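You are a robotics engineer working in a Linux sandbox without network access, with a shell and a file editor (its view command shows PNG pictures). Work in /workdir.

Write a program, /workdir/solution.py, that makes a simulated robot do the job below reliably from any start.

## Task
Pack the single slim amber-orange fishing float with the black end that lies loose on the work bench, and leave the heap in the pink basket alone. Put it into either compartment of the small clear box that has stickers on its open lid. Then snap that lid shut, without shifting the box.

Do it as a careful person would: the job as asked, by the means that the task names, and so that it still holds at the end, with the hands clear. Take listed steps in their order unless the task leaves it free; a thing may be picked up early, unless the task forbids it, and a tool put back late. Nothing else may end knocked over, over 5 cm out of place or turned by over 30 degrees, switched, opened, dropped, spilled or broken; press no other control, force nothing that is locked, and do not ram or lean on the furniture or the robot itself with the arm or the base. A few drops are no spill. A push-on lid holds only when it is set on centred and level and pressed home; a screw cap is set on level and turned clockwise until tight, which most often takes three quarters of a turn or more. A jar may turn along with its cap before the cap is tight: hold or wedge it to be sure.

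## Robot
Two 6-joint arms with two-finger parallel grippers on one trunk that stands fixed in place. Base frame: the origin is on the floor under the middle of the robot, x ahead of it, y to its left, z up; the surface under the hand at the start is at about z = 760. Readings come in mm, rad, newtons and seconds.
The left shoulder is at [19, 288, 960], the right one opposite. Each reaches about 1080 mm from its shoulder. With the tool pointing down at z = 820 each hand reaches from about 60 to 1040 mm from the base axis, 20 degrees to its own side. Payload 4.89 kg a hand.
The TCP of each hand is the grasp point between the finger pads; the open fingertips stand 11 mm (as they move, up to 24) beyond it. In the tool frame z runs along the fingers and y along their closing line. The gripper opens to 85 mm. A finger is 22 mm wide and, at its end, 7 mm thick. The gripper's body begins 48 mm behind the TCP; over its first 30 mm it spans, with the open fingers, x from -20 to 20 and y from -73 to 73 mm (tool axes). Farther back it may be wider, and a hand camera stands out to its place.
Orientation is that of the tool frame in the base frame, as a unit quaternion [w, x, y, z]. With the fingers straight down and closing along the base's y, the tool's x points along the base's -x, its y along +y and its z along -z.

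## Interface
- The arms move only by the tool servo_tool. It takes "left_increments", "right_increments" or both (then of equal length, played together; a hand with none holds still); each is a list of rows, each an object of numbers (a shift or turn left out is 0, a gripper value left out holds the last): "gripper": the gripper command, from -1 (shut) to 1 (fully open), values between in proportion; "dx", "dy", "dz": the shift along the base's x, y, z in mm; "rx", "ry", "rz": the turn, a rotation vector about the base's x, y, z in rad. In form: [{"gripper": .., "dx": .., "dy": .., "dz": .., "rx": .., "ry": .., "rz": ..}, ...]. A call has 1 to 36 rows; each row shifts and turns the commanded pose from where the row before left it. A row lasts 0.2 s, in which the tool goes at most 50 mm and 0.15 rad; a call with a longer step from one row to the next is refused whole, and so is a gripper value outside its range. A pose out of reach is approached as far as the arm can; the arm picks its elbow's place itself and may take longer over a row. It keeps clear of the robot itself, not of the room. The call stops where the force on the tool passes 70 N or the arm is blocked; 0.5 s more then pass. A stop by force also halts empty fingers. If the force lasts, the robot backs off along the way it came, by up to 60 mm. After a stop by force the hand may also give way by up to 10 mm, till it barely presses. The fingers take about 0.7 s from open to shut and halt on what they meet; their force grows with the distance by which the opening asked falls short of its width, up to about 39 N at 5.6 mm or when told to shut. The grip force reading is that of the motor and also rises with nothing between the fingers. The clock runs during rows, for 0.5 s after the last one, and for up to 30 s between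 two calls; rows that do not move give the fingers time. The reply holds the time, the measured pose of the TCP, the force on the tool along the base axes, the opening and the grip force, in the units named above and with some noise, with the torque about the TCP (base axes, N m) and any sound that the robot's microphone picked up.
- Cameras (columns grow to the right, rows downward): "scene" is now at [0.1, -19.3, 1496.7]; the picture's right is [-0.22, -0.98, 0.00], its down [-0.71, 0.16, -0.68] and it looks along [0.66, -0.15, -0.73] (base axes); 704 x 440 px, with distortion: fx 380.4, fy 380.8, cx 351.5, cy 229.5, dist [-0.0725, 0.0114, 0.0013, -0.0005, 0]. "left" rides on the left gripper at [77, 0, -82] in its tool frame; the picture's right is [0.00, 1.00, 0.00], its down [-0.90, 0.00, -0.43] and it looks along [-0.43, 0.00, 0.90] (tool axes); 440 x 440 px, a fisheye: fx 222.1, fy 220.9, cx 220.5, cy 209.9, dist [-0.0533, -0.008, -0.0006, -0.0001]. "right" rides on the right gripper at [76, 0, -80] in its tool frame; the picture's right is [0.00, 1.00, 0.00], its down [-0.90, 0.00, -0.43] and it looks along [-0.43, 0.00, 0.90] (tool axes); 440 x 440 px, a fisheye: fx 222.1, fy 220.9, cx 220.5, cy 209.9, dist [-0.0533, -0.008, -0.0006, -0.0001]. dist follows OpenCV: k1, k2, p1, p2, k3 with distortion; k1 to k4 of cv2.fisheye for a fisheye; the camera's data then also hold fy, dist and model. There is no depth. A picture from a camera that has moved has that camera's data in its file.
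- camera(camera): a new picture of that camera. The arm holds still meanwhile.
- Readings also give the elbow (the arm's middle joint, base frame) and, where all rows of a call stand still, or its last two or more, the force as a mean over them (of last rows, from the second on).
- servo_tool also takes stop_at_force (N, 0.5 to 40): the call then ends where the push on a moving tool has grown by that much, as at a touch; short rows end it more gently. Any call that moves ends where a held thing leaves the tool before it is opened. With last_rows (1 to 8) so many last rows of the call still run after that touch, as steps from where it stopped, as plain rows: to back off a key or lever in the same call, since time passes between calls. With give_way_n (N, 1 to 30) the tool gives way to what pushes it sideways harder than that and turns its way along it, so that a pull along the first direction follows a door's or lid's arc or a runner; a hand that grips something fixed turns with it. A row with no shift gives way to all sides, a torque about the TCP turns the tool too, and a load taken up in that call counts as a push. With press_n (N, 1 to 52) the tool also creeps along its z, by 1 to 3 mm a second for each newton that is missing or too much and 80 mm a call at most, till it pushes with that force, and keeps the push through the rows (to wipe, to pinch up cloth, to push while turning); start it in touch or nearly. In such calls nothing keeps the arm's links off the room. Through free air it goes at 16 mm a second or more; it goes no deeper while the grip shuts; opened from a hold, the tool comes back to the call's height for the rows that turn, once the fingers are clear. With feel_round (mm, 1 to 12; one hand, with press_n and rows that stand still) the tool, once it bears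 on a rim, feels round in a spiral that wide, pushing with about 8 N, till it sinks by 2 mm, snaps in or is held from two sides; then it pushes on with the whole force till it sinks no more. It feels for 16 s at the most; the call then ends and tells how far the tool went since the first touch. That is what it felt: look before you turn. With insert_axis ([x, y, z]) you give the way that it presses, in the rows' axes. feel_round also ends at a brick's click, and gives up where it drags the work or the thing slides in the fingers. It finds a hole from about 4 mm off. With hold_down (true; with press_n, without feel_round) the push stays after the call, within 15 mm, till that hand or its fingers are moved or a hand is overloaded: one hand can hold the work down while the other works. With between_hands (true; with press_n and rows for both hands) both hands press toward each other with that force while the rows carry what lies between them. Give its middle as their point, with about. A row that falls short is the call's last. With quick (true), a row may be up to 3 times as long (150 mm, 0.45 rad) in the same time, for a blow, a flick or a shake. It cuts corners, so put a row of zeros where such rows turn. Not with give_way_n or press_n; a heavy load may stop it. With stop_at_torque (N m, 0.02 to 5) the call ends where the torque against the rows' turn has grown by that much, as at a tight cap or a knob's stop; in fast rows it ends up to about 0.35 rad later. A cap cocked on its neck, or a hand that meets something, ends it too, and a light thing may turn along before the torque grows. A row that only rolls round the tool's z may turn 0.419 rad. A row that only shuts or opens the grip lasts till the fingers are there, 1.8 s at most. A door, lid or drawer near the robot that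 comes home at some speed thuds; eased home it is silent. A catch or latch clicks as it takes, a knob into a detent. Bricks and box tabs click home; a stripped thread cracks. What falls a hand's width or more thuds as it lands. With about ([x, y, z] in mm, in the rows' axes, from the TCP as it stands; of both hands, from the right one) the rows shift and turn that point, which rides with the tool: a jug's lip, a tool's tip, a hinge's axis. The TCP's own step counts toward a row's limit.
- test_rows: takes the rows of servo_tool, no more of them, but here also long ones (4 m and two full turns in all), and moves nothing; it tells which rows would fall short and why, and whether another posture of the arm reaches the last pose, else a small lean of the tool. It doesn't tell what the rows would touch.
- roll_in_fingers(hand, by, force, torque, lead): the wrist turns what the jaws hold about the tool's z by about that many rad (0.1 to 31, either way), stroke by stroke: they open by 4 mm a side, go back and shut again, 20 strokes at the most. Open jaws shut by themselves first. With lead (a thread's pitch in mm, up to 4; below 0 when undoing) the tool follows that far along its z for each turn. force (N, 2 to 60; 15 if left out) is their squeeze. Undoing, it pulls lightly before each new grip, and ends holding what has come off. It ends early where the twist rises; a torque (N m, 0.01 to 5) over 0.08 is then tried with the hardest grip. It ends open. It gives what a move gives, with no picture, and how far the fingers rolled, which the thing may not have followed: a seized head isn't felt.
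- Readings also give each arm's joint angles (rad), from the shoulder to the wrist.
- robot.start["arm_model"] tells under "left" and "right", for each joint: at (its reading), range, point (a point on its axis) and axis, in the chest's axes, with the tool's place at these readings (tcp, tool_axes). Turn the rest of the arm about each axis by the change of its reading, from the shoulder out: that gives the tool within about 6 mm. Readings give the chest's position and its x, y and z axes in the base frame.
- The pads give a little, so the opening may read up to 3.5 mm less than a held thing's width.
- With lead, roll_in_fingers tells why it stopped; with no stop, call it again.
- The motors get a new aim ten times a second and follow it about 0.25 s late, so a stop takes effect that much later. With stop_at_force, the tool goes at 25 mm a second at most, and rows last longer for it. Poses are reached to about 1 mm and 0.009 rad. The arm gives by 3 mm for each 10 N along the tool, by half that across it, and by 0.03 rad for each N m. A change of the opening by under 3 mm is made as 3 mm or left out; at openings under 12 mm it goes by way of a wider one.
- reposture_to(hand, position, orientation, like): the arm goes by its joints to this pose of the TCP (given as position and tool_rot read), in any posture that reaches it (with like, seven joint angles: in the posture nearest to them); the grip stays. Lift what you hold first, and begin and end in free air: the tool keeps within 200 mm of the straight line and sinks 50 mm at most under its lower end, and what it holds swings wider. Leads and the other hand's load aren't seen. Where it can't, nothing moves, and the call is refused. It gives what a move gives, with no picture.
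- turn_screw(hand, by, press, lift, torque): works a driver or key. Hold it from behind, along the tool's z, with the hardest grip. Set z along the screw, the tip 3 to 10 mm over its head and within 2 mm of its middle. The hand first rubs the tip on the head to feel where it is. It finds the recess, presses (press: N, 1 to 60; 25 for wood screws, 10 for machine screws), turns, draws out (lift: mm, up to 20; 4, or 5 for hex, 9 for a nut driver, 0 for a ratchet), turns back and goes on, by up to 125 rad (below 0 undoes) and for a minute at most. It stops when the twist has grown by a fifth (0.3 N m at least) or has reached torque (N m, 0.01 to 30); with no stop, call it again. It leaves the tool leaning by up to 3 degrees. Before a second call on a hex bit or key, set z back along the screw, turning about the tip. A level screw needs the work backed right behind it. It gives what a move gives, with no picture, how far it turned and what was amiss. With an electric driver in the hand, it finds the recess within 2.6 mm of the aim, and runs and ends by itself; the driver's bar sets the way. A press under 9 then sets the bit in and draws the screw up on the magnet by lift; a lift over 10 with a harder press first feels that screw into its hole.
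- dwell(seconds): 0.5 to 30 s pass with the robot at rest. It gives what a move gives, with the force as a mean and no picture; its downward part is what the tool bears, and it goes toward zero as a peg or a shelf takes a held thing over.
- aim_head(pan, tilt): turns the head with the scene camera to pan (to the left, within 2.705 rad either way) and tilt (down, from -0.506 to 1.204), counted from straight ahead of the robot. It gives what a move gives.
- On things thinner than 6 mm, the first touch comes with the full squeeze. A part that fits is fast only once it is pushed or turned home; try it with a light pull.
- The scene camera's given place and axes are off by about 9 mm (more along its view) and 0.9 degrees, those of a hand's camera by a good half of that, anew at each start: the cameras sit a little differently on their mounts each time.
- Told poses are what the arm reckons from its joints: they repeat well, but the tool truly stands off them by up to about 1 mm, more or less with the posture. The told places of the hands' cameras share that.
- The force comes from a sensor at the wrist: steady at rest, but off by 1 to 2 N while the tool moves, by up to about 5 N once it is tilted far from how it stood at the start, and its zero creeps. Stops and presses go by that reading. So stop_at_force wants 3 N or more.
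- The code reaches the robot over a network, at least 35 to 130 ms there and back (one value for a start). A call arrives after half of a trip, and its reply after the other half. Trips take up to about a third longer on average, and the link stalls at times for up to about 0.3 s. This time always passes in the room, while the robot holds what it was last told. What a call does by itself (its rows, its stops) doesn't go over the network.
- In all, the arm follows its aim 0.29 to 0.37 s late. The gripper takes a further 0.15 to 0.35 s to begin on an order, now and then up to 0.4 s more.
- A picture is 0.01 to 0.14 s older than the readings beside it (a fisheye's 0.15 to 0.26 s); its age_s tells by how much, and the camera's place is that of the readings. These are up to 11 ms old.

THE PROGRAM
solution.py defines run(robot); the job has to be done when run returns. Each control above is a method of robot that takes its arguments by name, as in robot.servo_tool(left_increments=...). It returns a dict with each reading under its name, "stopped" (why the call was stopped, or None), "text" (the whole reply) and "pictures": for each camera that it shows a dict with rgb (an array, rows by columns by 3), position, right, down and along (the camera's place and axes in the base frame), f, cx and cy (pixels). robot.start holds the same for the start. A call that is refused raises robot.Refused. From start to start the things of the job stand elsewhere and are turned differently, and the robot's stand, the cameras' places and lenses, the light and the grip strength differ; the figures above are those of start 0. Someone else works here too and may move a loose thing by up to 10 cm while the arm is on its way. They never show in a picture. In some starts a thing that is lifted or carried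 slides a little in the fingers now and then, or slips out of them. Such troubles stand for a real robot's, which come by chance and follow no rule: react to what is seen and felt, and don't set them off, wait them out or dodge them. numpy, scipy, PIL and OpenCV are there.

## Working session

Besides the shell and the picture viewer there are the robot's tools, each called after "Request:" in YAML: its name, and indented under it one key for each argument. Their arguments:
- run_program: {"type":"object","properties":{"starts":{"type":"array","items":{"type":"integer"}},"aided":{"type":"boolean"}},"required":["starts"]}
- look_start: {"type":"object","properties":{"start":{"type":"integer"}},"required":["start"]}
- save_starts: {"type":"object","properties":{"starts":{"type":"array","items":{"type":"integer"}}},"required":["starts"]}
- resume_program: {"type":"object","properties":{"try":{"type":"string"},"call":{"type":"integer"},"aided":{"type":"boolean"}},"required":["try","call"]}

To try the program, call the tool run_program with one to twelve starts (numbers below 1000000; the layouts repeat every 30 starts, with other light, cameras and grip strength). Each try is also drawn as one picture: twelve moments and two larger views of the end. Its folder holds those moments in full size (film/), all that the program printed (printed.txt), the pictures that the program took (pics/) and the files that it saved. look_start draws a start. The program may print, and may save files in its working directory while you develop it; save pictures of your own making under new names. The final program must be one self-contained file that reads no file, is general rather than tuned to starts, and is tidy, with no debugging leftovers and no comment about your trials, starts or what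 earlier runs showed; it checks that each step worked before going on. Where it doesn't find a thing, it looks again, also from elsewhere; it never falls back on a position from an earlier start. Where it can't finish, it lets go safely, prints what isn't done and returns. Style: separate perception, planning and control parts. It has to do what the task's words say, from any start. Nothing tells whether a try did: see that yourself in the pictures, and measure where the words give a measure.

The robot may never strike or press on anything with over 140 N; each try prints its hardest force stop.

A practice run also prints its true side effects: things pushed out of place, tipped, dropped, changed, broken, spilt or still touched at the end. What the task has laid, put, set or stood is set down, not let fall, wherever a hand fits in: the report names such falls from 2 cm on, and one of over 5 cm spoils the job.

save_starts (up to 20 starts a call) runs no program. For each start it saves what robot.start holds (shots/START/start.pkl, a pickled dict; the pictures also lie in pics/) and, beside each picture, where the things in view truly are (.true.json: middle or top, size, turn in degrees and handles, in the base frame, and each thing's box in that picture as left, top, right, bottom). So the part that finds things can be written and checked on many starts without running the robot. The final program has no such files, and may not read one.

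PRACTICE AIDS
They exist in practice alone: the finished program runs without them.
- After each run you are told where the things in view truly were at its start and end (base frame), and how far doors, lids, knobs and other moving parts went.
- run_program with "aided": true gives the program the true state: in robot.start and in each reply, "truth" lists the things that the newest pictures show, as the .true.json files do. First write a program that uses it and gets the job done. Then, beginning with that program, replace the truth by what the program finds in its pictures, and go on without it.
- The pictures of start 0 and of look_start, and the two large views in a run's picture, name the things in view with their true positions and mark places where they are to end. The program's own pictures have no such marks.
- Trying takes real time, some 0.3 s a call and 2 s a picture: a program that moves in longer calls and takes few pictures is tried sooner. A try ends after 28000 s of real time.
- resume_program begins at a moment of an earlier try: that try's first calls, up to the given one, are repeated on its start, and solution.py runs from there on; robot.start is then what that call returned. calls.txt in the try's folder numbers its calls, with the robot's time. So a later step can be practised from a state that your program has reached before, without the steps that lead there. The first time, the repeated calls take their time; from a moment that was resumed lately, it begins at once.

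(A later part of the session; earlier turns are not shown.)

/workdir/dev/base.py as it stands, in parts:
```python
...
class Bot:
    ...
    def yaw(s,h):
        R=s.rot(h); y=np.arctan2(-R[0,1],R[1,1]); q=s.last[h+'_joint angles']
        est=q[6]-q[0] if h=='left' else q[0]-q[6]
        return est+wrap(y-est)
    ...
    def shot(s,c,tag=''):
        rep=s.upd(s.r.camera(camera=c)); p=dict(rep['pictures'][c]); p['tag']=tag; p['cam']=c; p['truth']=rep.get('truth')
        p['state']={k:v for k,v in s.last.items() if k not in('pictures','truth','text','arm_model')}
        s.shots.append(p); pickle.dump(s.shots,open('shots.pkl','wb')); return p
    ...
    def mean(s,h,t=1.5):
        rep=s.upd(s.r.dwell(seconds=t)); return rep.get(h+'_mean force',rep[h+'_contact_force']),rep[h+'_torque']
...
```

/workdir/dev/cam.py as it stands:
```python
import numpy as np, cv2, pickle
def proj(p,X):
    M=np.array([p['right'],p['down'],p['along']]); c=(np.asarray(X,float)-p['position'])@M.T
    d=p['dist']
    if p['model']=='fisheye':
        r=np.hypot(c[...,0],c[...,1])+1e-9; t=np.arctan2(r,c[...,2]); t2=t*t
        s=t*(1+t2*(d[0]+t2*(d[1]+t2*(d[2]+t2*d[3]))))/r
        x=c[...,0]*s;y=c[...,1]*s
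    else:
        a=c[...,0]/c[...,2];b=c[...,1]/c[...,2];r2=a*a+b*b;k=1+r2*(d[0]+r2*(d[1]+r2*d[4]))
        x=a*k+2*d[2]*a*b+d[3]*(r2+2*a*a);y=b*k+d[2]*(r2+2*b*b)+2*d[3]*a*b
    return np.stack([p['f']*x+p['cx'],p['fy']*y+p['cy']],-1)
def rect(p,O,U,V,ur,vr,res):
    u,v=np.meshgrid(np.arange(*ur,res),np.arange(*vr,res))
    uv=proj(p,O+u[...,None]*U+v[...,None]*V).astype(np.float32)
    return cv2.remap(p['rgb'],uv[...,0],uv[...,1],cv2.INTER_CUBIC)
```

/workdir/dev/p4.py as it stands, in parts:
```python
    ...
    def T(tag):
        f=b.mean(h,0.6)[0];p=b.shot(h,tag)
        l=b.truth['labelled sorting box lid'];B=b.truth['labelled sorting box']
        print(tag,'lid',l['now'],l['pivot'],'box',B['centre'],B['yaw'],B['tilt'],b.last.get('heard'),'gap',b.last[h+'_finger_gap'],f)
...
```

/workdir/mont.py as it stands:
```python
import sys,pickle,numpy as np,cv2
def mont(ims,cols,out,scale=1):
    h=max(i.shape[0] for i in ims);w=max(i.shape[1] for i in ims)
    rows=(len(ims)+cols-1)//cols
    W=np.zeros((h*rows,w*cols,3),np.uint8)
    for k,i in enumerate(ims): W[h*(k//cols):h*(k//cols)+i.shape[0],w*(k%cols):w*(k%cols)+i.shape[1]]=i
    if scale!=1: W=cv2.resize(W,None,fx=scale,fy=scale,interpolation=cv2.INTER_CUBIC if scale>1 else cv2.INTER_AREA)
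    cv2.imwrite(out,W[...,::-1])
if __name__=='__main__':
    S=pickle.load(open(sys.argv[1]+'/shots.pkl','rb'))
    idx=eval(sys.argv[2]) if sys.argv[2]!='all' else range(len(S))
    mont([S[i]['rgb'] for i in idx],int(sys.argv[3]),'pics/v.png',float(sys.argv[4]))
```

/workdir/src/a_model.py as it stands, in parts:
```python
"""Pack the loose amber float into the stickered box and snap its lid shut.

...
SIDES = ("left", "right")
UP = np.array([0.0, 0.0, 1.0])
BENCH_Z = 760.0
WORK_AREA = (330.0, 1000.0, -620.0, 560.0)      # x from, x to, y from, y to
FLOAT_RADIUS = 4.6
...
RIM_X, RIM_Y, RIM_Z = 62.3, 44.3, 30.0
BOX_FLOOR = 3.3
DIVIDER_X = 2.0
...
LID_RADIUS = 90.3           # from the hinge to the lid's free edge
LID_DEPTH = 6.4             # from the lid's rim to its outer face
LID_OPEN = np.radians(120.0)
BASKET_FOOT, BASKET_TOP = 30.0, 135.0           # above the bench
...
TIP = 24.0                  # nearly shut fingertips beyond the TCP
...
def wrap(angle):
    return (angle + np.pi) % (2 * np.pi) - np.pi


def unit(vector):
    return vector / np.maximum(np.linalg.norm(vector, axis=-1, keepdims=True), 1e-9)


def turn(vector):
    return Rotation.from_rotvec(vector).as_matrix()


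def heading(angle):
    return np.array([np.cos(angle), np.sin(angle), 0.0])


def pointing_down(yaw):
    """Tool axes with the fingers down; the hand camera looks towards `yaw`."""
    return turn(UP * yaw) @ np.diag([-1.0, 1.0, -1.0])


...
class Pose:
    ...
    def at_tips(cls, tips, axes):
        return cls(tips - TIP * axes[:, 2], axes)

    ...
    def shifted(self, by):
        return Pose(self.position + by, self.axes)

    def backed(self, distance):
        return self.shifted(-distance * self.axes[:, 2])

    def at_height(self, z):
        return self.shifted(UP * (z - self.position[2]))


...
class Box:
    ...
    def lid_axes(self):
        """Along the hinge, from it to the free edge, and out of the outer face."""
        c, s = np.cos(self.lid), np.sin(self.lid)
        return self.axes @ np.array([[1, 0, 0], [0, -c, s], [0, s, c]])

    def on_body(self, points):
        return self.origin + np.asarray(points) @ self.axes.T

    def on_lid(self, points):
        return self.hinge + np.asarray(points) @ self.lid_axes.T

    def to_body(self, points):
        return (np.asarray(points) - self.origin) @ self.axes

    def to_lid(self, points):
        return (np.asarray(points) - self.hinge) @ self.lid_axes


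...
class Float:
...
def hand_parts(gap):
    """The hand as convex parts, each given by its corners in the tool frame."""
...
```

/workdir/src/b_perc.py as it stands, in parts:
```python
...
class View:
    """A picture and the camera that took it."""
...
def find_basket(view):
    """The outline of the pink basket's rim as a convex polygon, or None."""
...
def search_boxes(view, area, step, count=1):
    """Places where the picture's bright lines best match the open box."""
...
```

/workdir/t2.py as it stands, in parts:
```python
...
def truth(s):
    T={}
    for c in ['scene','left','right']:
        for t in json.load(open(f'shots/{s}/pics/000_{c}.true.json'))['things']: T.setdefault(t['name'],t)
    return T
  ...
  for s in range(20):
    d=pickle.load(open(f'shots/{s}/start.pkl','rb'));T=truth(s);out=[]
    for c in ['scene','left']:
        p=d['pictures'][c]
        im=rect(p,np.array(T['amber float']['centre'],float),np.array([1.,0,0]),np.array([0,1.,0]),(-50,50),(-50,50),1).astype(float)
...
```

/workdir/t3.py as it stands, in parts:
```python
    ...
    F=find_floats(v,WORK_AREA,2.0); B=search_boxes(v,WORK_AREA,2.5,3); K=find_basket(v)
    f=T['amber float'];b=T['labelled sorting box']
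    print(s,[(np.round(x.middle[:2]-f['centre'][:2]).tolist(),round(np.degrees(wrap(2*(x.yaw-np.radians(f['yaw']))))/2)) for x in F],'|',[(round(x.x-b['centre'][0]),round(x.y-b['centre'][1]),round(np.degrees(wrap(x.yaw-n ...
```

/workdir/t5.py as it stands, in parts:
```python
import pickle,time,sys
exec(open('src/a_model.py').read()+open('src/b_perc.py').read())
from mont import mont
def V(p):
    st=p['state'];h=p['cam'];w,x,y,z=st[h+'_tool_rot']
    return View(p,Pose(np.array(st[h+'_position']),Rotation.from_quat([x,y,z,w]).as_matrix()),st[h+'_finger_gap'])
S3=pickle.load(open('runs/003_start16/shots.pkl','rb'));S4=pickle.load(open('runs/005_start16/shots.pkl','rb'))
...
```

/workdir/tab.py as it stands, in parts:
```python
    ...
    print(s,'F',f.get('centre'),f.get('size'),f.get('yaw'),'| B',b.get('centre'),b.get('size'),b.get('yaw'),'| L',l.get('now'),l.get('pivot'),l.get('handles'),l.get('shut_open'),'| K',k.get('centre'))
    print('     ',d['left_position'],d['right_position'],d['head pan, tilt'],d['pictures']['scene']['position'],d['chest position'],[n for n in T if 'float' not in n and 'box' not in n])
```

View /workdir/pics/v.png

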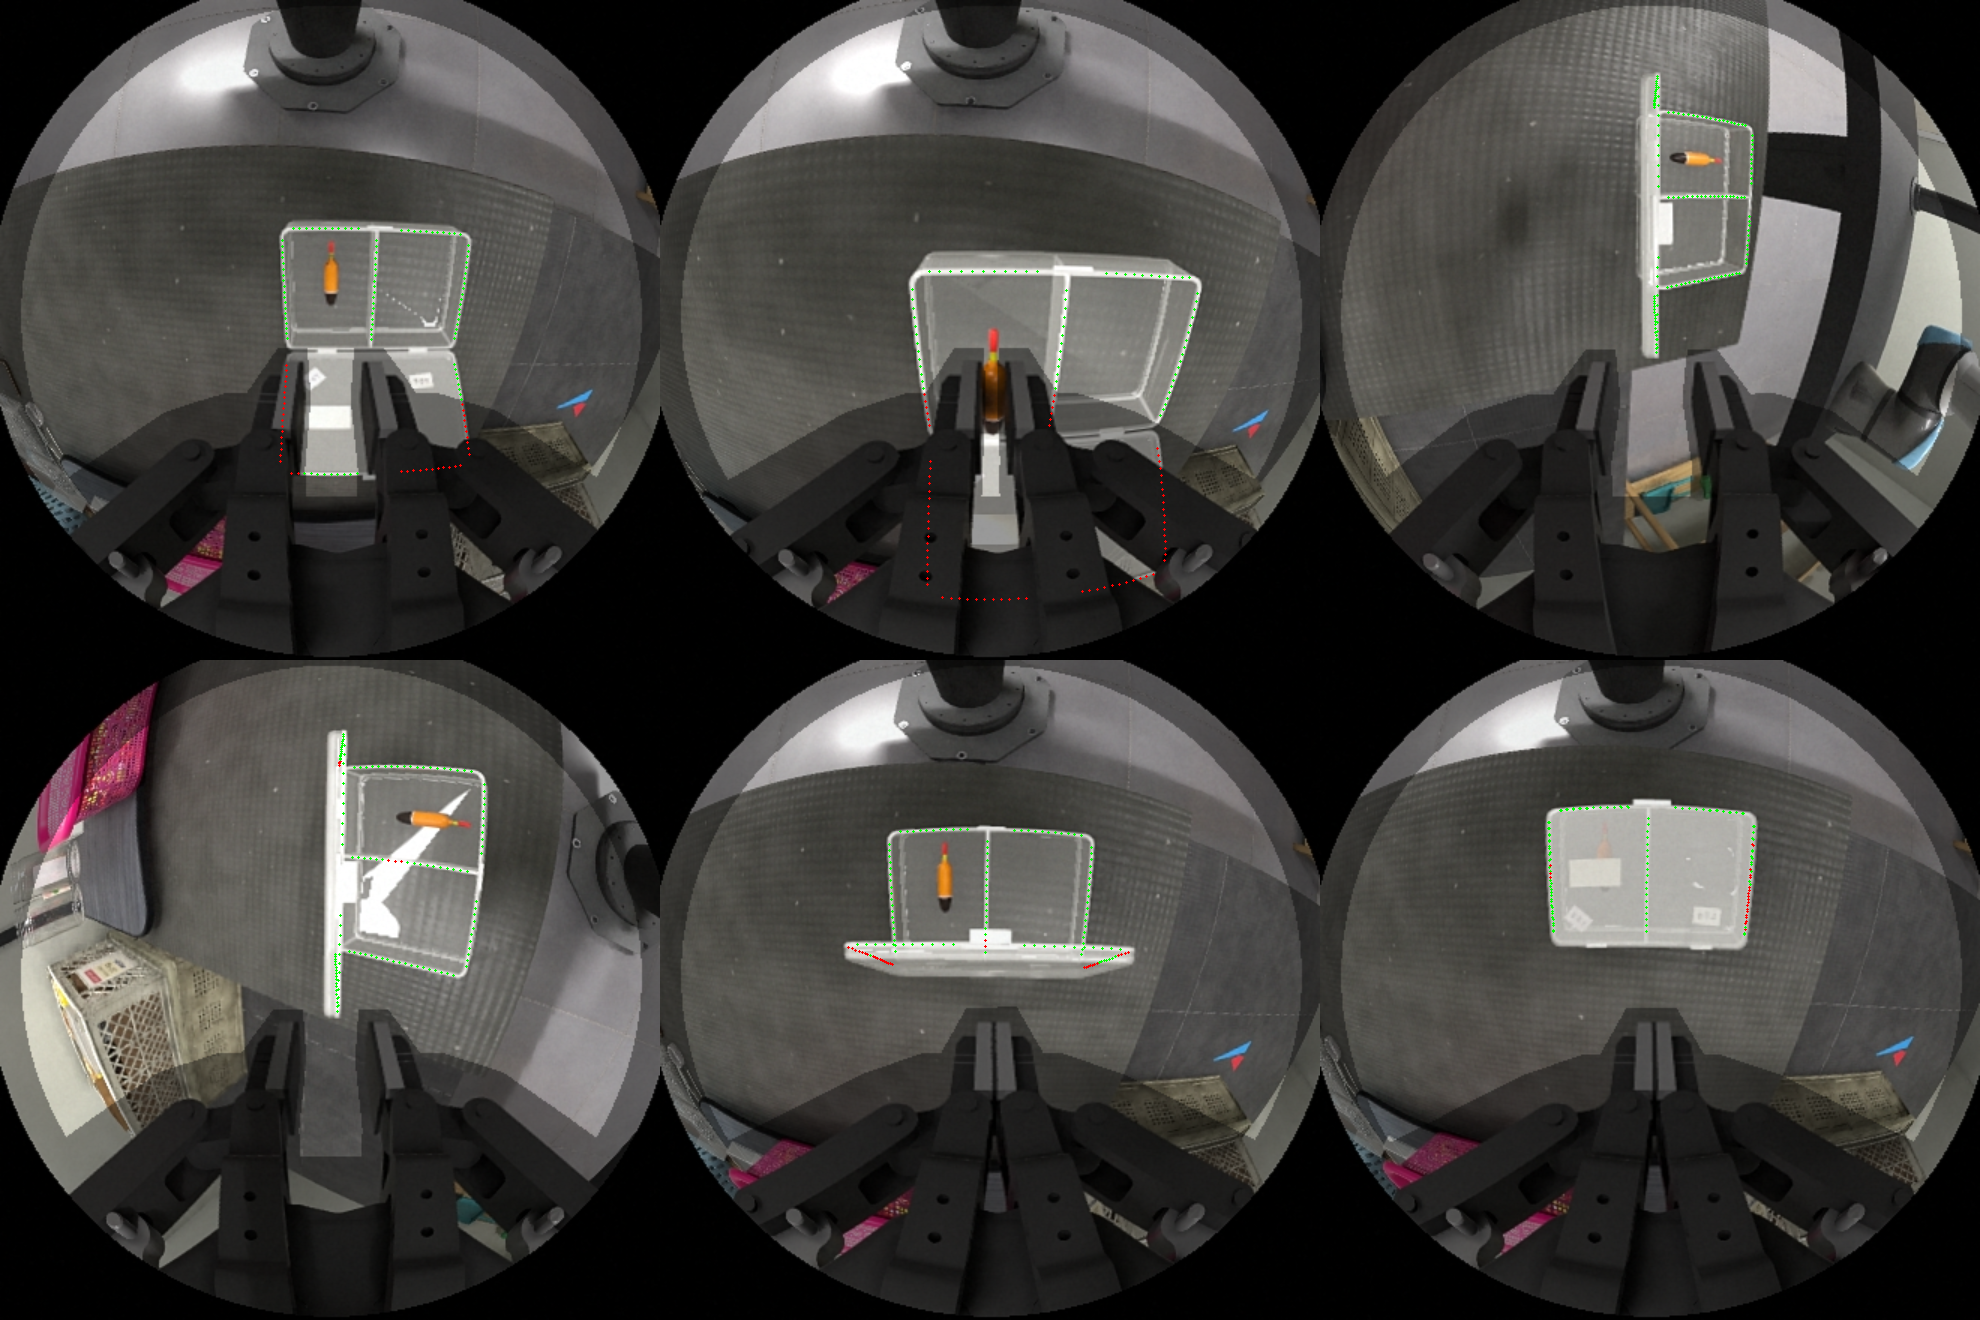

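```bash
cd /workdir; cat > src/c_plan.py <<'E'
# =============================================================================
# Planning
# =============================================================================

TRAVEL_Z = BENCH_Z + 185.0          # the fingertips pass over lid and basket
CARRY_HEIGHT = RIM_Z + 12.0         # of the fingertips; a slipped float falls no farther
PARKED = {"left": (380.0, 570.0, 1080.0), "right": (380.0, -570.0, 1080.0)}
PINCH_RADIUS = LID_RADIUS - 18.0
PUSH_RADIUS = LID_RADIUS - 5.0
PUSH_FROM = np.radians(63.0)        # below this angle a push holds the box down


def yaw_of(axes):
    return np.arctan2(-axes[1, 0], -axes[0, 0])


def blend(start, end, spin, via=(), step=20.0, turn_step=0.1):
    """Poses from start to end by way of some positions, spinning about the vertical."""
    corners = np.array([start.position, *via, end.position])
    lengths = np.concatenate([[0], np.cumsum(np.linalg.norm(np.diff(corners, axis=0), axis=1) + 1e-6)])
    rest = Rotation.from_matrix(turn(-UP * spin) @ end.axes @ start.axes.T).as_rotvec()
    count = int(max(lengths[-1] / step, (abs(spin) + np.linalg.norm(rest)) / turn_step)) + 1
    shares = np.linspace(0, 1, count + 1)[1:]
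    positions = np.stack([np.interp(shares * lengths[-1], lengths, c) for c in corners.T], axis=1)
    axes = turn(np.outer(shares, UP * spin)) @ turn(np.outer(shares, rest)) @ start.axes
    return [Pose(p, a) for p, a in zip(positions, axes)]


class Reach:
    """What one arm can reach in the posture that it starts in."""

    MAX_STRETCH = 0.985

    def __init__(self, start, side):
        model = start["arm_model"][side]
        joints = [i for i, (low, high) in enumerate(model["range"]) if high > low]
        chest, chest_axes = np.array(start["chest position"]), np.array(start["chest axes"])
        points = chest + np.array(model["point"])[joints] @ chest_axes
        across, along_wrist = np.array(model["axis"])[[joints[1], joints[4]]] @ chest_axes
        tcp = chest + np.array(model["tcp"]) @ chest_axes
        tool_z = np.array(model["tool_axes"])[2] @ chest_axes
        self.base = np.array([*points[0, :2], points[1, 2]])
        self.hand_length = (tcp - points[4]) @ tool_z
        wrist = tcp - self.hand_length * tool_z
        self.side_offset = (wrist - self.base) @ across
        self.wrist_length = abs((wrist - points[3]) @ along_wrist)
        self.arm_length = np.linalg.norm(np.cross(np.diff(points[1:4], axis=0), across), axis=1).sum()
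        self.max_roll = model["range"][joints[5]][1] - 0.08

    def posture(self, poses):
        """For each pose the arm's stretch (1 is straight) and the wrist's roll."""
        axes = np.array([pose.axes for pose in poses])
        tool_x, tool_z = axes[..., 0], axes[..., 2]
        wrist = np.array([pose.position for pose in poses]) - self.hand_length * tool_z - self.base
        distance = np.maximum(np.hypot(wrist[:, 0], wrist[:, 1]), abs(self.side_offset))
        bearing = np.arctan2(wrist[:, 1], wrist[:, 0]) - np.arcsin(self.side_offset / distance)
        across = np.stack([-np.sin(bearing), np.cos(bearing), 0 * bearing], axis=1)
        outward = unit(np.cross(tool_z, across))
        stretch = np.linalg.norm(np.cross(wrist - self.wrist_length * outward, across), axis=1)
        roll = np.arctan2((np.cross(outward, tool_x) * tool_z).sum(axis=1), -(outward * tool_x).sum(axis=1))
        return stretch / self.arm_length, roll

    def allows(self, poses):
        stretch, roll = self.posture(poses)
        return stretch.max() < self.MAX_STRETCH and abs(np.unwrap(roll)).max() < self.max_roll

    def strain(self, poses):
        """A cost that grows near the ends of the arm's reach and of the wrist's roll."""
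        stretch, roll = self.posture(poses)
        return 60 * max(0.0, stretch.max() - 0.94) + 3 * max(0.0, abs(roll).max() - 2.6)

    def route(self, start, end, **options):
        """Poses from start to end, the way round that the wrist's range allows."""
        spin = wrap(yaw_of(end.axes) - yaw_of(start.axes))
        poses = blend(start, end, spin, **options)
        if abs(np.unwrap(self.posture([start] + poses)[1])[-1]) > np.pi:
            poses = blend(start, end, spin - np.copysign(2 * np.pi, spin), **options)
        return poses


def hand_points(gap):
    points = []
    for part in hand_parts(gap):
        shares = np.linspace(0, 1, 13)[:, None, None, None]
        points.append((part[:, None] * shares + part * (1 - shares)).reshape(-1, 3))
    points = np.concatenate(points)
    return points[np.unique(np.floor(points / 5.0), axis=0, return_index=True)[1]]


def distance_to_block(points, low, high):
    beyond = np.maximum(np.array(low) - points, points - np.array(high))
    return np.linalg.norm(np.maximum(beyond, 0), axis=-1) + np.minimum(beyond.max(axis=-1), 0)


class Obstacles:
    """The box, its lid and the basket, as far as the hand could meet them."""

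    WALLS = [((x - 1, -RIM_Y, 0), (x + 1, RIM_Y, RIM_Z)) for x in (-RIM_X, DIVIDER_X, RIM_X)] + [
        ((-RIM_X, y - 1, 0), (RIM_X, y + 1, RIM_Z)) for y in (-RIM_Y, RIM_Y)]
    LID = ((-RIM_X - 1, 0, 0), (RIM_X + 1, LID_RADIUS + 3, LID_DEPTH))
    FAR = 60.0

    def __init__(self, box, basket):
        self.box, self.basket = box, basket

    def from_basket(self, points):
        if self.basket is None:
            return np.full(points.shape[:-1], self.FAR)
        edges = np.roll(self.basket, -1, axis=0) - self.basket
        normals = unit(edges @ np.array([[0, -1], [1, 0]]))
        normals *= np.sign(((self.basket - self.basket.mean(axis=0)) * normals).sum(axis=1))[:, None]
        beside = (points[..., :2] @ normals.T - (self.basket * normals).sum(axis=1)).max(axis=-1)
        return np.maximum(beside, points[..., 2] - BENCH_Z - BASKET_TOP)

    def clearance(self, poses, shape, box=True):
        """The least room round a hand's shape (tool frame points) over these poses."""
        points = np.concatenate([pose.position + shape @ pose.axes.T for pose in poses])
        points = points[points[:, 2] < BENCH_Z + BASKET_TOP + self.FAR]
        room = self.from_basket(points).min(initial=self.FAR)
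        if box:
            near = points[np.linalg.norm(points - self.box.hinge, axis=1) < 115 + self.FAR]
            room = distance_to_block(self.box.to_lid(near), *self.LID).min(initial=room)
            low = self.box.to_body(near[near[:, 2] < self.box.z + RIM_Z + 20])
            for wall in self.WALLS:
                room = distance_to_block(low, *wall).min(initial=room)
        return float(room)


def tightness(room):
    """A cost that grows as the room round the hand shrinks."""
    return max(0.0, 18.0 - room) ** 2 / 30


def viewing_pose(reach, target, yaw, z):
    """A pose in reach whose camera looks down on the target, or None."""
    inward = unit((reach.base - target) * (1, 1, 0))
    for pull, twist in product((0, 40, 80, 120), (0, 0.35, -0.35)):
        position = target + 50 * heading(yaw + twist) + pull * inward
        pose = Pose(position, pointing_down(yaw + twist)).at_height(z)
        if reach.allows([pose]):
            return pose
    return None


@dataclass(frozen=True)
class Grasp:
    pose: Pose          # fingertips just over the surface
    lean: float         # about the closing line
    gap: float
    offset: float       # of the float's middle along the tool's x
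    cost: float

    @property
    def lift(self):
        """The first way up: straight off the surface, then back along the fingers."""
        raised = self.pose.shifted(5 * UP)
        return [raised, raised.backed((CARRY_HEIGHT - 6) / np.cos(self.lean))]


def holding_pose(middle, yaw, lean, offset):
    """The pose in which the pads' low ends hold a level float that has this middle."""
    axes = pointing_down(yaw) @ turn([0, lean, 0])
    tips = middle + offset * heading(yaw) + UP * (11 * abs(np.sin(lean)) + 1.0 - FLOAT_RADIUS)
    return Pose.at_tips(tips, axes)


def plan_grasp(reach, obstacles, thing):
    """The roomiest and most upright way to take the float across its body, or None."""
    best = None
    for gap, gap_cost in ((30.0, 0.0), (17.0, 1.5)):
        shape = hand_points(gap)
        for flip, lean, twist in product((0, np.pi), (0, 0.17, -0.17, 0.33, -0.33, 0.5, -0.5), (0, 0.3, -0.3)):
            cost = gap_cost + 8 * abs(lean) + 8 * abs(twist)
            if best and cost >= best.cost:
                continue
            offset = -15 * np.sin(lean)
            pose = holding_pose(thing.middle, thing.yaw + flip + twist, lean, offset)
            way = [pose.backed(d) for d in (0, 15, 30, 50, 75, 100, 130)]
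            if not reach.allows(way):
                continue
            room = obstacles.clearance(way, shape)
            cost += tightness(room) + reach.strain(way)
            if room > 2.0 and (best is None or cost < best.cost):
                best = Grasp(pose, lean, gap, offset, cost)
    return best


def setting_pose(box, spot, lean, offset):
    """The pose that sets a held float down at a spot (x, y, turn) of the box."""
    middle = box.on_body([spot[0], spot[1], BOX_FLOOR + FLOAT_RADIUS])
    return holding_pose(middle, box.yaw + np.pi / 2 + spot[2], lean, offset)


def over(pose):
    return pose.shifted(UP * (CARRY_HEIGHT - BOX_FLOOR))


def plan_spots(reach, obstacles, lean, offset):
    """Spots in the two compartments where this arm can set the float down, best first."""
    shape, spots = hand_points(15.0), []
    middles = ((DIVIDER_X - RIM_X) / 2, (DIVIDER_X + RIM_X) / 2)
    for spot in product(middles, (-2.0, -9.0), (0.0, 0.25, -0.25)):
        pose = setting_pose(obstacles.box, spot, lean, offset)
        way = [pose, over(pose), pose.at_height(TRAVEL_Z - 60), pose.at_height(TRAVEL_Z)]
        if reach.allows(way):
            room = obstacles.clearance(way, shape)
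            if room > 1.0:
                spots.append((tightness(room) + reach.strain(way) + 0.05 * abs(spot[1]), spot))
    return [spot for _, spot in sorted(spots)]


def plan_carry(reach, obstacles, start, end):
    """The shortest low way round the lid; failing that, a way over it."""
    shape = np.concatenate([hand_points(10.0), [[x, 0, TIP] for x in (-32, -22, 22, 32)]])
    box, z = obstacles.box, start.position[2]
    ring = [box.on_body([x, y, z - box.z]) for x, y in product((-170, -120, 0, 120, 170), (-100, 0, 90, 150, 200))]
    ring += [start.position + 70 * heading(a) for a in np.arange(8) * np.pi / 4]
    inland = box.origin if obstacles.basket is None else np.array([*obstacles.basket.mean(axis=0), 0])

    def length(via):
        corners = np.array([start.position, *via, end.position])
        detour = max([np.linalg.norm((c - inland)[:2]) for c in corners])
        return np.linalg.norm(np.diff(corners, axis=0), axis=1).sum() + 2 * detour + 30 * len(via)

    wanted = min(9.0, obstacles.clearance([start, end], shape) - 1.0)
    ring = [p for p in ring if obstacles.clearance([Pose(p, end.axes)], shape[shape[:, 2] > -40]) > wanted]
    ways = sorted([()] + [(p,) for p in ring] + list(product(ring, ring)), key=length)
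    for via in ways[:150]:
        poses = reach.route(start, end, via=via, step=15.0)
        if reach.allows(poses) and obstacles.clearance(poses, shape) > wanted:
            return poses
    high, above = start.backed(TRAVEL_Z - z), end.at_height(TRAVEL_Z)
    return reach.route(start, high) + reach.route(high, above) + reach.route(above, end)


def plan_relay(reaches, obstacles, thing):
    """A free place on the bench between the float and the box that both arms reach."""
    shape = hand_points(30.0)
    for share in np.arange(0.2, 0.9, 0.1):
        middle = thing.middle + share * (obstacles.box.origin - thing.middle) * (1, 1, 0)
        pose = holding_pose(middle, 0.0, 0.0, 0.0)
        way = [pose, pose.at_height(TRAVEL_Z)]
        if all(reach.allows(way) for reach in reaches) and obstacles.clearance(way, shape) > 18:
            return middle
    return None


@dataclass(frozen=True)
class Pinch:
    """A hold on a corner of the lid, with the hand in the lid's plane."""
    corner: float       # which end of the hinge
    facing: float       # 1: the camera is over the lid's middle
    lean: float         # outward, in the lid's plane
    until: float        # the lid angle at which the hand lets go

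    def pose(self, box, angle):
        lid = replace(box, lid=angle)
        along, out, _ = lid.lid_axes.T
        z = -np.cos(self.lean) * out - self.corner * np.sin(self.lean) * along
        x = self.facing * (-self.corner * np.cos(self.lean) * along + np.sin(self.lean) * out)
        corner = lid.on_lid([self.corner * (RIM_X - 6.0), LID_RADIUS, LID_DEPTH / 2 - 0.2])
        return Pose.at_tips(corner + (LID_RADIUS - PINCH_RADIUS) * z, np.stack([x, np.cross(z, x), z], axis=1))

    def swing(self, box, step=np.radians(3.0)):
        count = int(abs(box.lid - self.until) / step) + 2
        return [self.pose(box, angle) for angle in np.linspace(box.lid, self.until, count)]

    def way(self, box):
        swing = self.swing(box, np.radians(10.0))
        return [swing[0].backed(d) for d in (75, 45, 20)] + swing + [swing[-1].backed(d) for d in (20, 45)]


def plan_pinches(reach, obstacles):
    """(cost, pinch) for the ways in which this arm can turn the lid forward, best first."""
    shape, options = hand_points(24.0), []
    for corner, facing, lean, until in product((1, -1), (1, -1), (0, 0.25, -0.25, 0.5), (50, 58)):
        pinch = Pinch(corner, facing, lean, np.radians(until))
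        way = pinch.way(obstacles.box)
        if reach.allows(way) and reach.allows([way[0].at_height(max(TRAVEL_Z, way[0].position[2]))]):
            room = obstacles.clearance(way, shape, box=False)
            cost = tightness(room - 10) + reach.strain(way) + 3 * abs(lean) + 3 * (facing < 0) + 0.1 * (until - 50)
            if room > 5.0:
                options.append((cost, pinch))
    return sorted(options, key=lambda option: option[0])


def push_way(box, quarter):
    """Shut fingertips follow the lid's outer face down; `quarter` turns the hand by right angles."""
    axes = pointing_down(box.yaw + quarter * np.pi / 2)
    behind = (11.0 if quarter % 2 else 7.5) * box.axes[:, 1]
    angles = np.arange(box.lid + np.radians(9.0), np.radians(-4.0), -np.radians(2.0))
    way = [Pose.at_tips(replace(box, lid=a).on_lid([0, PUSH_RADIUS, LID_DEPTH]) + behind, axes) for a in angles]
    return [way[0].shifted(25 * UP)] + way


def plan_push(reach, obstacles, yaw):
    """The hand's turn, in right angles from the hinge, for pushing the lid down, or None."""
    shape, options = hand_points(0.0), []
    for quarter in range(4):
        way = push_way(obstacles.box, quarter)
        way = [way[0].at_height(TRAVEL_Z)] + way[::3] + [way[-1].at_height(TRAVEL_Z)]
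        room = obstacles.clearance(way, shape, box=False)
        if reach.allows(way) and room > 5.0:
            spin = abs(wrap(yaw_of(way[0].axes) - yaw))
            options.append((tightness(room - 10) + reach.strain(way) + 0.2 * spin + 2 * (quarter == 3), quarter))
    return min(options)[1] if options else None


E
cat > t6.py <<'E'
import pickle,time,sys
exec(open('src/a_model.py').read()+open('src/b_perc.py').read()+open('src/c_plan.py').read())
from t2 import truth
for s in range(20):
    d=pickle.load(open(f'shots/{s}/start.pkl','rb'));T=truth(s)
    v=View(d['pictures']['scene']);K=find_basket(v);B0=search_boxes(v,WORK_AREA,2.5)[0]
    f=T['amber float'];b=T['labelled sorting box']
    box=Box(*b['centre'][:2],760,np.radians(b['yaw']),LID_OPEN);K=K+(box.origin-B0.origin)[:2]
    th=Float(np.array([*f['centre'][:2],764.6]),np.radians(f['yaw']));O=Obstacles(box,K)
    for side in SIDES:
        t=time.time();R=Reach(d,side);g=plan_grasp(R,O,th);out=[s,side[0]]
        if s==0:
            w,x,y,z=d[side+'_tool_rot'];print(vars(R),R.posture([Pose(np.array(d[side+'_position']),Rotation.from_quat([x,y,z,w]).as_matrix())]),d[side+'_joint angles'])
        if g:
            sp=plan_spots(R,O,g.lean,g.offset); out+=['g',g.lean,g.gap,round(g.cost,1),'spot',sp[:1]]
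            if sp:
                c=plan_carry(R,O,g.lift[-1],over(setting_pose(box,sp[0],g.lean,g.offset))); out+=['carry',len(c),round(max(p.position[2] for p in c))]
        P=plan_pinches(R,O); out+=['pinch',len(P)]+[(round(c,1),p.corner,p.facing,p.lean,round(np.degrees(p.until))) for c,p in P[:1]]
        out+=['push',plan_push(R,Obstacles(replace(box,lid=0.9),K),0),round(time.time()-t,1)]
        print(*out)
E
python3 t6.py | sed 's/np.float64//g'
```

```text
{'base': array([ 60.084, 419.888, 960.   ]), 'hand_length': (242.1198600047944), 'side_offset': (-133.99429922308465), 'wrist_length': (99.99674998539336), 'arm_length': (817.0503830249734), 'max_roll': 2.97433} (array([0.69172886]), array([0.3026907])) [0.304, 0.159, 0.0, 1.616, 1.777, 1.571, 0.304]
0 l g 0 30.0 0.0 spot [(-30.15, -2.0, 0.0)] carry 17 827 pinch 0 push 1 0.1
{'base': array([  59.916, -420.112,  960.   ]), 'hand_length': (242.0586200023448), 'side_offset': (133.9830491190619), 'wrist_length': (99.93547678264889), 'arm_length': (817.0997016847762), 'max_roll': 2.97433} (array([0.73077879]), array([-0.04656761])) [0.047, 0.23, 0.0, 1.504, 1.735, 1.571, 0.047]
0 r g 0 30.0 0.0 spot [(-30.15, -2.0, 0.0)] carry 15 827 pinch 12 (1.5, 1, 1, 0.5, 50) push 1 0.2
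1 l g 0 30.0 0.0 spot [(-30.15, -2.0, 0.0)] carry 23 827 pinch 8 (1.5, -1, 1, 0.5, 50) push 1 0.2
1 r g 0 30.0 0.3 spot [(-30.15, -2.0, 0.0)] carry 36 827 pinch 29 (0.0, -1, 1, 0, 50) push 1 0.3
2 l g 0 30.0 0.0 spot [(-30.15, -2.0, 0.0)] carry 27 827 pinch 14 (0.8, 1, 1, -0.25, 50) push 1 0.3
2 r g 0 30.0 0.0 spot [(-30.15, -2.0, 0.0)] carry 27 827 pinch 32 (0.0, 1, 1, 0, 50) push 1 0.4
3 l g 0 30.0 0.0 spot [(-30.15, -2.0, 0.0)] carry 44 827 pinch 0 push 0 0.8
3 r g 0 30.0 0.0 spot [(-30.15, -2.0, 0.0)] carry 23 827 pinch 17 (0.0, 1, 1, 0, 50) push 0 0.4
4 l g 0 30.0 0.1 spot [(-30.15, -2.0, 0.0)] carry 31 827 pinch 32 (0.0, 1, 1, 0, 50) push 0 0.3
4 r g 0 30.0 0.1 spot [(-30.15, -2.0, 0.0)] carry 7 827 pinch 12 (0.0, 1, 1, 0, 50) push 0 0.2
5 l g 0 30.0 0.0 spot [(-30.15, -2.0, 0.0)] carry 22 827 pinch 16 (1.5, -1, 1, 0.5, 50) push 1 0.3
5 r pinch 24 ((0.2), 1, 1, 0, 50) push 1 0.1
6 l g 0 30.0 0.0 spot [(32.15, -2.0, 0.0)] carry 41 827 pinch 0 push None 2.8
6 r g 0 30.0 0.0 spot [(-30.15, -2.0, 0.0)] carry 27 827 pinch 26 (0.0, -1, 1, 0, 50) push 0 0.7
7 l g 0 30.0 0.0 spot [(-30.15, -2.0, 0.0)] carry 30 827 pinch 0 push 0 0.6
7 r g 0 30.0 0.0 spot [(-30.15, -2.0, 0.0)] carry 25 827 pinch 11 ((2.4), -1, 1, 0.5, 50) push 0 1.0
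8 l g 0 30.0 0.0 spot [(32.15, -2.0, 0.0)] carry 34 827 pinch 0 push 2 0.1
8 r g -0.33 30.0 6.9 spot [(-30.15, -2.0, 0.0)] carry 37 945 pinch 16 (0.0, -1, 1, 0, 50) push 2 1.4
9 l g -0.33 30.0 11.6 spot [(-30.15, -2.0, 0.0)] carry 18 829 pinch 20 (0.0, -1, 1, 0, 50) push 2 0.3
9 r g -0.33 30.0 11.6 spot [(-30.15, -2.0, 0.0)] carry 18 829 pinch 23 ((0.6), -1, 1, 0, 50) push 2 0.3
10 l g 0 30.0 0.0 spot [(-30.15, -2.0, 0.0)] carry 20 827 pinch 20 ((2.2), 1, 1, 0, 50) push 1 0.4
10 r g -0.5 30.0 6.4 spot [(-30.15, -2.0, 0.0)] carry 27 945 pinch 17 (0.8, -1, 1, -0.25, 50) push 1 2.3
11 l g 0 30.0 0.0 spot [(-30.15, -2.0, 0.0)] carry 40 827 pinch 6 (1.5, 1, 1, 0.5, 50) push 0 0.2
11 r g 0 30.0 0.0 spot [(-30.15, -2.0, 0.0)] carry 24 827 pinch 28 (0.0, -1, 1, 0, 50) push 0 0.3
12 l g 0 30.0 0.0 spot [(-30.15, -2.0, 0.0)] carry 34 827 pinch 14 (0.0, 1, 1, 0, 50) push 0 0.2
12 r g 0 30.0 0.0 spot [(-30.15, -2.0, 0.0)] carry 34 827 pinch 16 ((0.5), -1, 1, 0, 50) push 0 0.2
13 l g 0 30.0 0.1 spot [(-30.15, -2.0, 0.0)] carry 29 827 pinch 32 (0.0, 1, 1, 0, 50) push 0 0.2
13 r g 0 30.0 0.1 spot [(-30.15, -2.0, 0.0)] carry 11 827 pinch 26 (0.0, 1, 1, 0, 50) push 0 0.2
14 l g 0 30.0 0.0 spot [(-30.15, -2.0, 0.0)] carry 31 827 pinch 24 ((0.1), 1, 1, 0, 50) push 2 0.2
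14 r g 0 30.0 0.0 spot [(-30.15, -2.0, 0.0)] carry 31 827 pinch 16 (0.0, -1, 1, 0, 50) push 2 0.2
15 l g 0 30.0 0.0 spot [(32.15, -2.0, 0.0)] carry 23 827 pinch 8 ((3.2), -1, 1, -0.25, 58) push 2 0.2
15 r g 0 30.0 0.0 spot [(-30.15, -2.0, 0.0)] carry 23 827 pinch 24 (0.0, 1, 1, 0, 50) push 2 0.2
16 l g 0 30.0 0.0 spot [(-30.15, -2.0, 0.0)] carry 18 827 pinch 32 (0.0, 1, 1, 0, 50) push 1 0.3
16 r g 0 30.0 0.0 spot [(-30.15, -2.0, 0.0)] carry 18 827 pinch 16 ((0.5), 1, 1, 0, 50) push 1 0.3
17 l g 0.5 30.0 6.5 spot [(32.15, -9.0, 0.0)] carry 29 945 pinch 16 (0.0, 1, 1, 0, 50) push 0 2.4
17 r g -0.33 30.0 8.0 spot [(-30.15, -2.0, 0.0)] carry 27 945 pinch 4 (1.5, -1, 1, 0.5, 50) push 0 2.1
18 l g 0 30.0 0.0 spot [(-30.15, -2.0, 0.0)] carry 22 827 pinch 0 push 1 0.1
18 r g -0.17 30.0 1.4 spot [(-30.15, -2.0, 0.0)] carry 22 829 pinch 30 (0.0, 1, 1, 0, 50) push 1 0.3
19 l g 0 30.0 0.0 spot [(-30.15, -2.0, 0.0)] carry 17 827 pinch 4 ((3.4), 1, 1, 0.5, 50) push 2 0.1
19 r g 0 30.0 0.0 spot [(-30.15, -2.0, 0.0)] carry 17 827 pinch 14 (0.0, -1, 1, 0, 50) push 2 0.2
```

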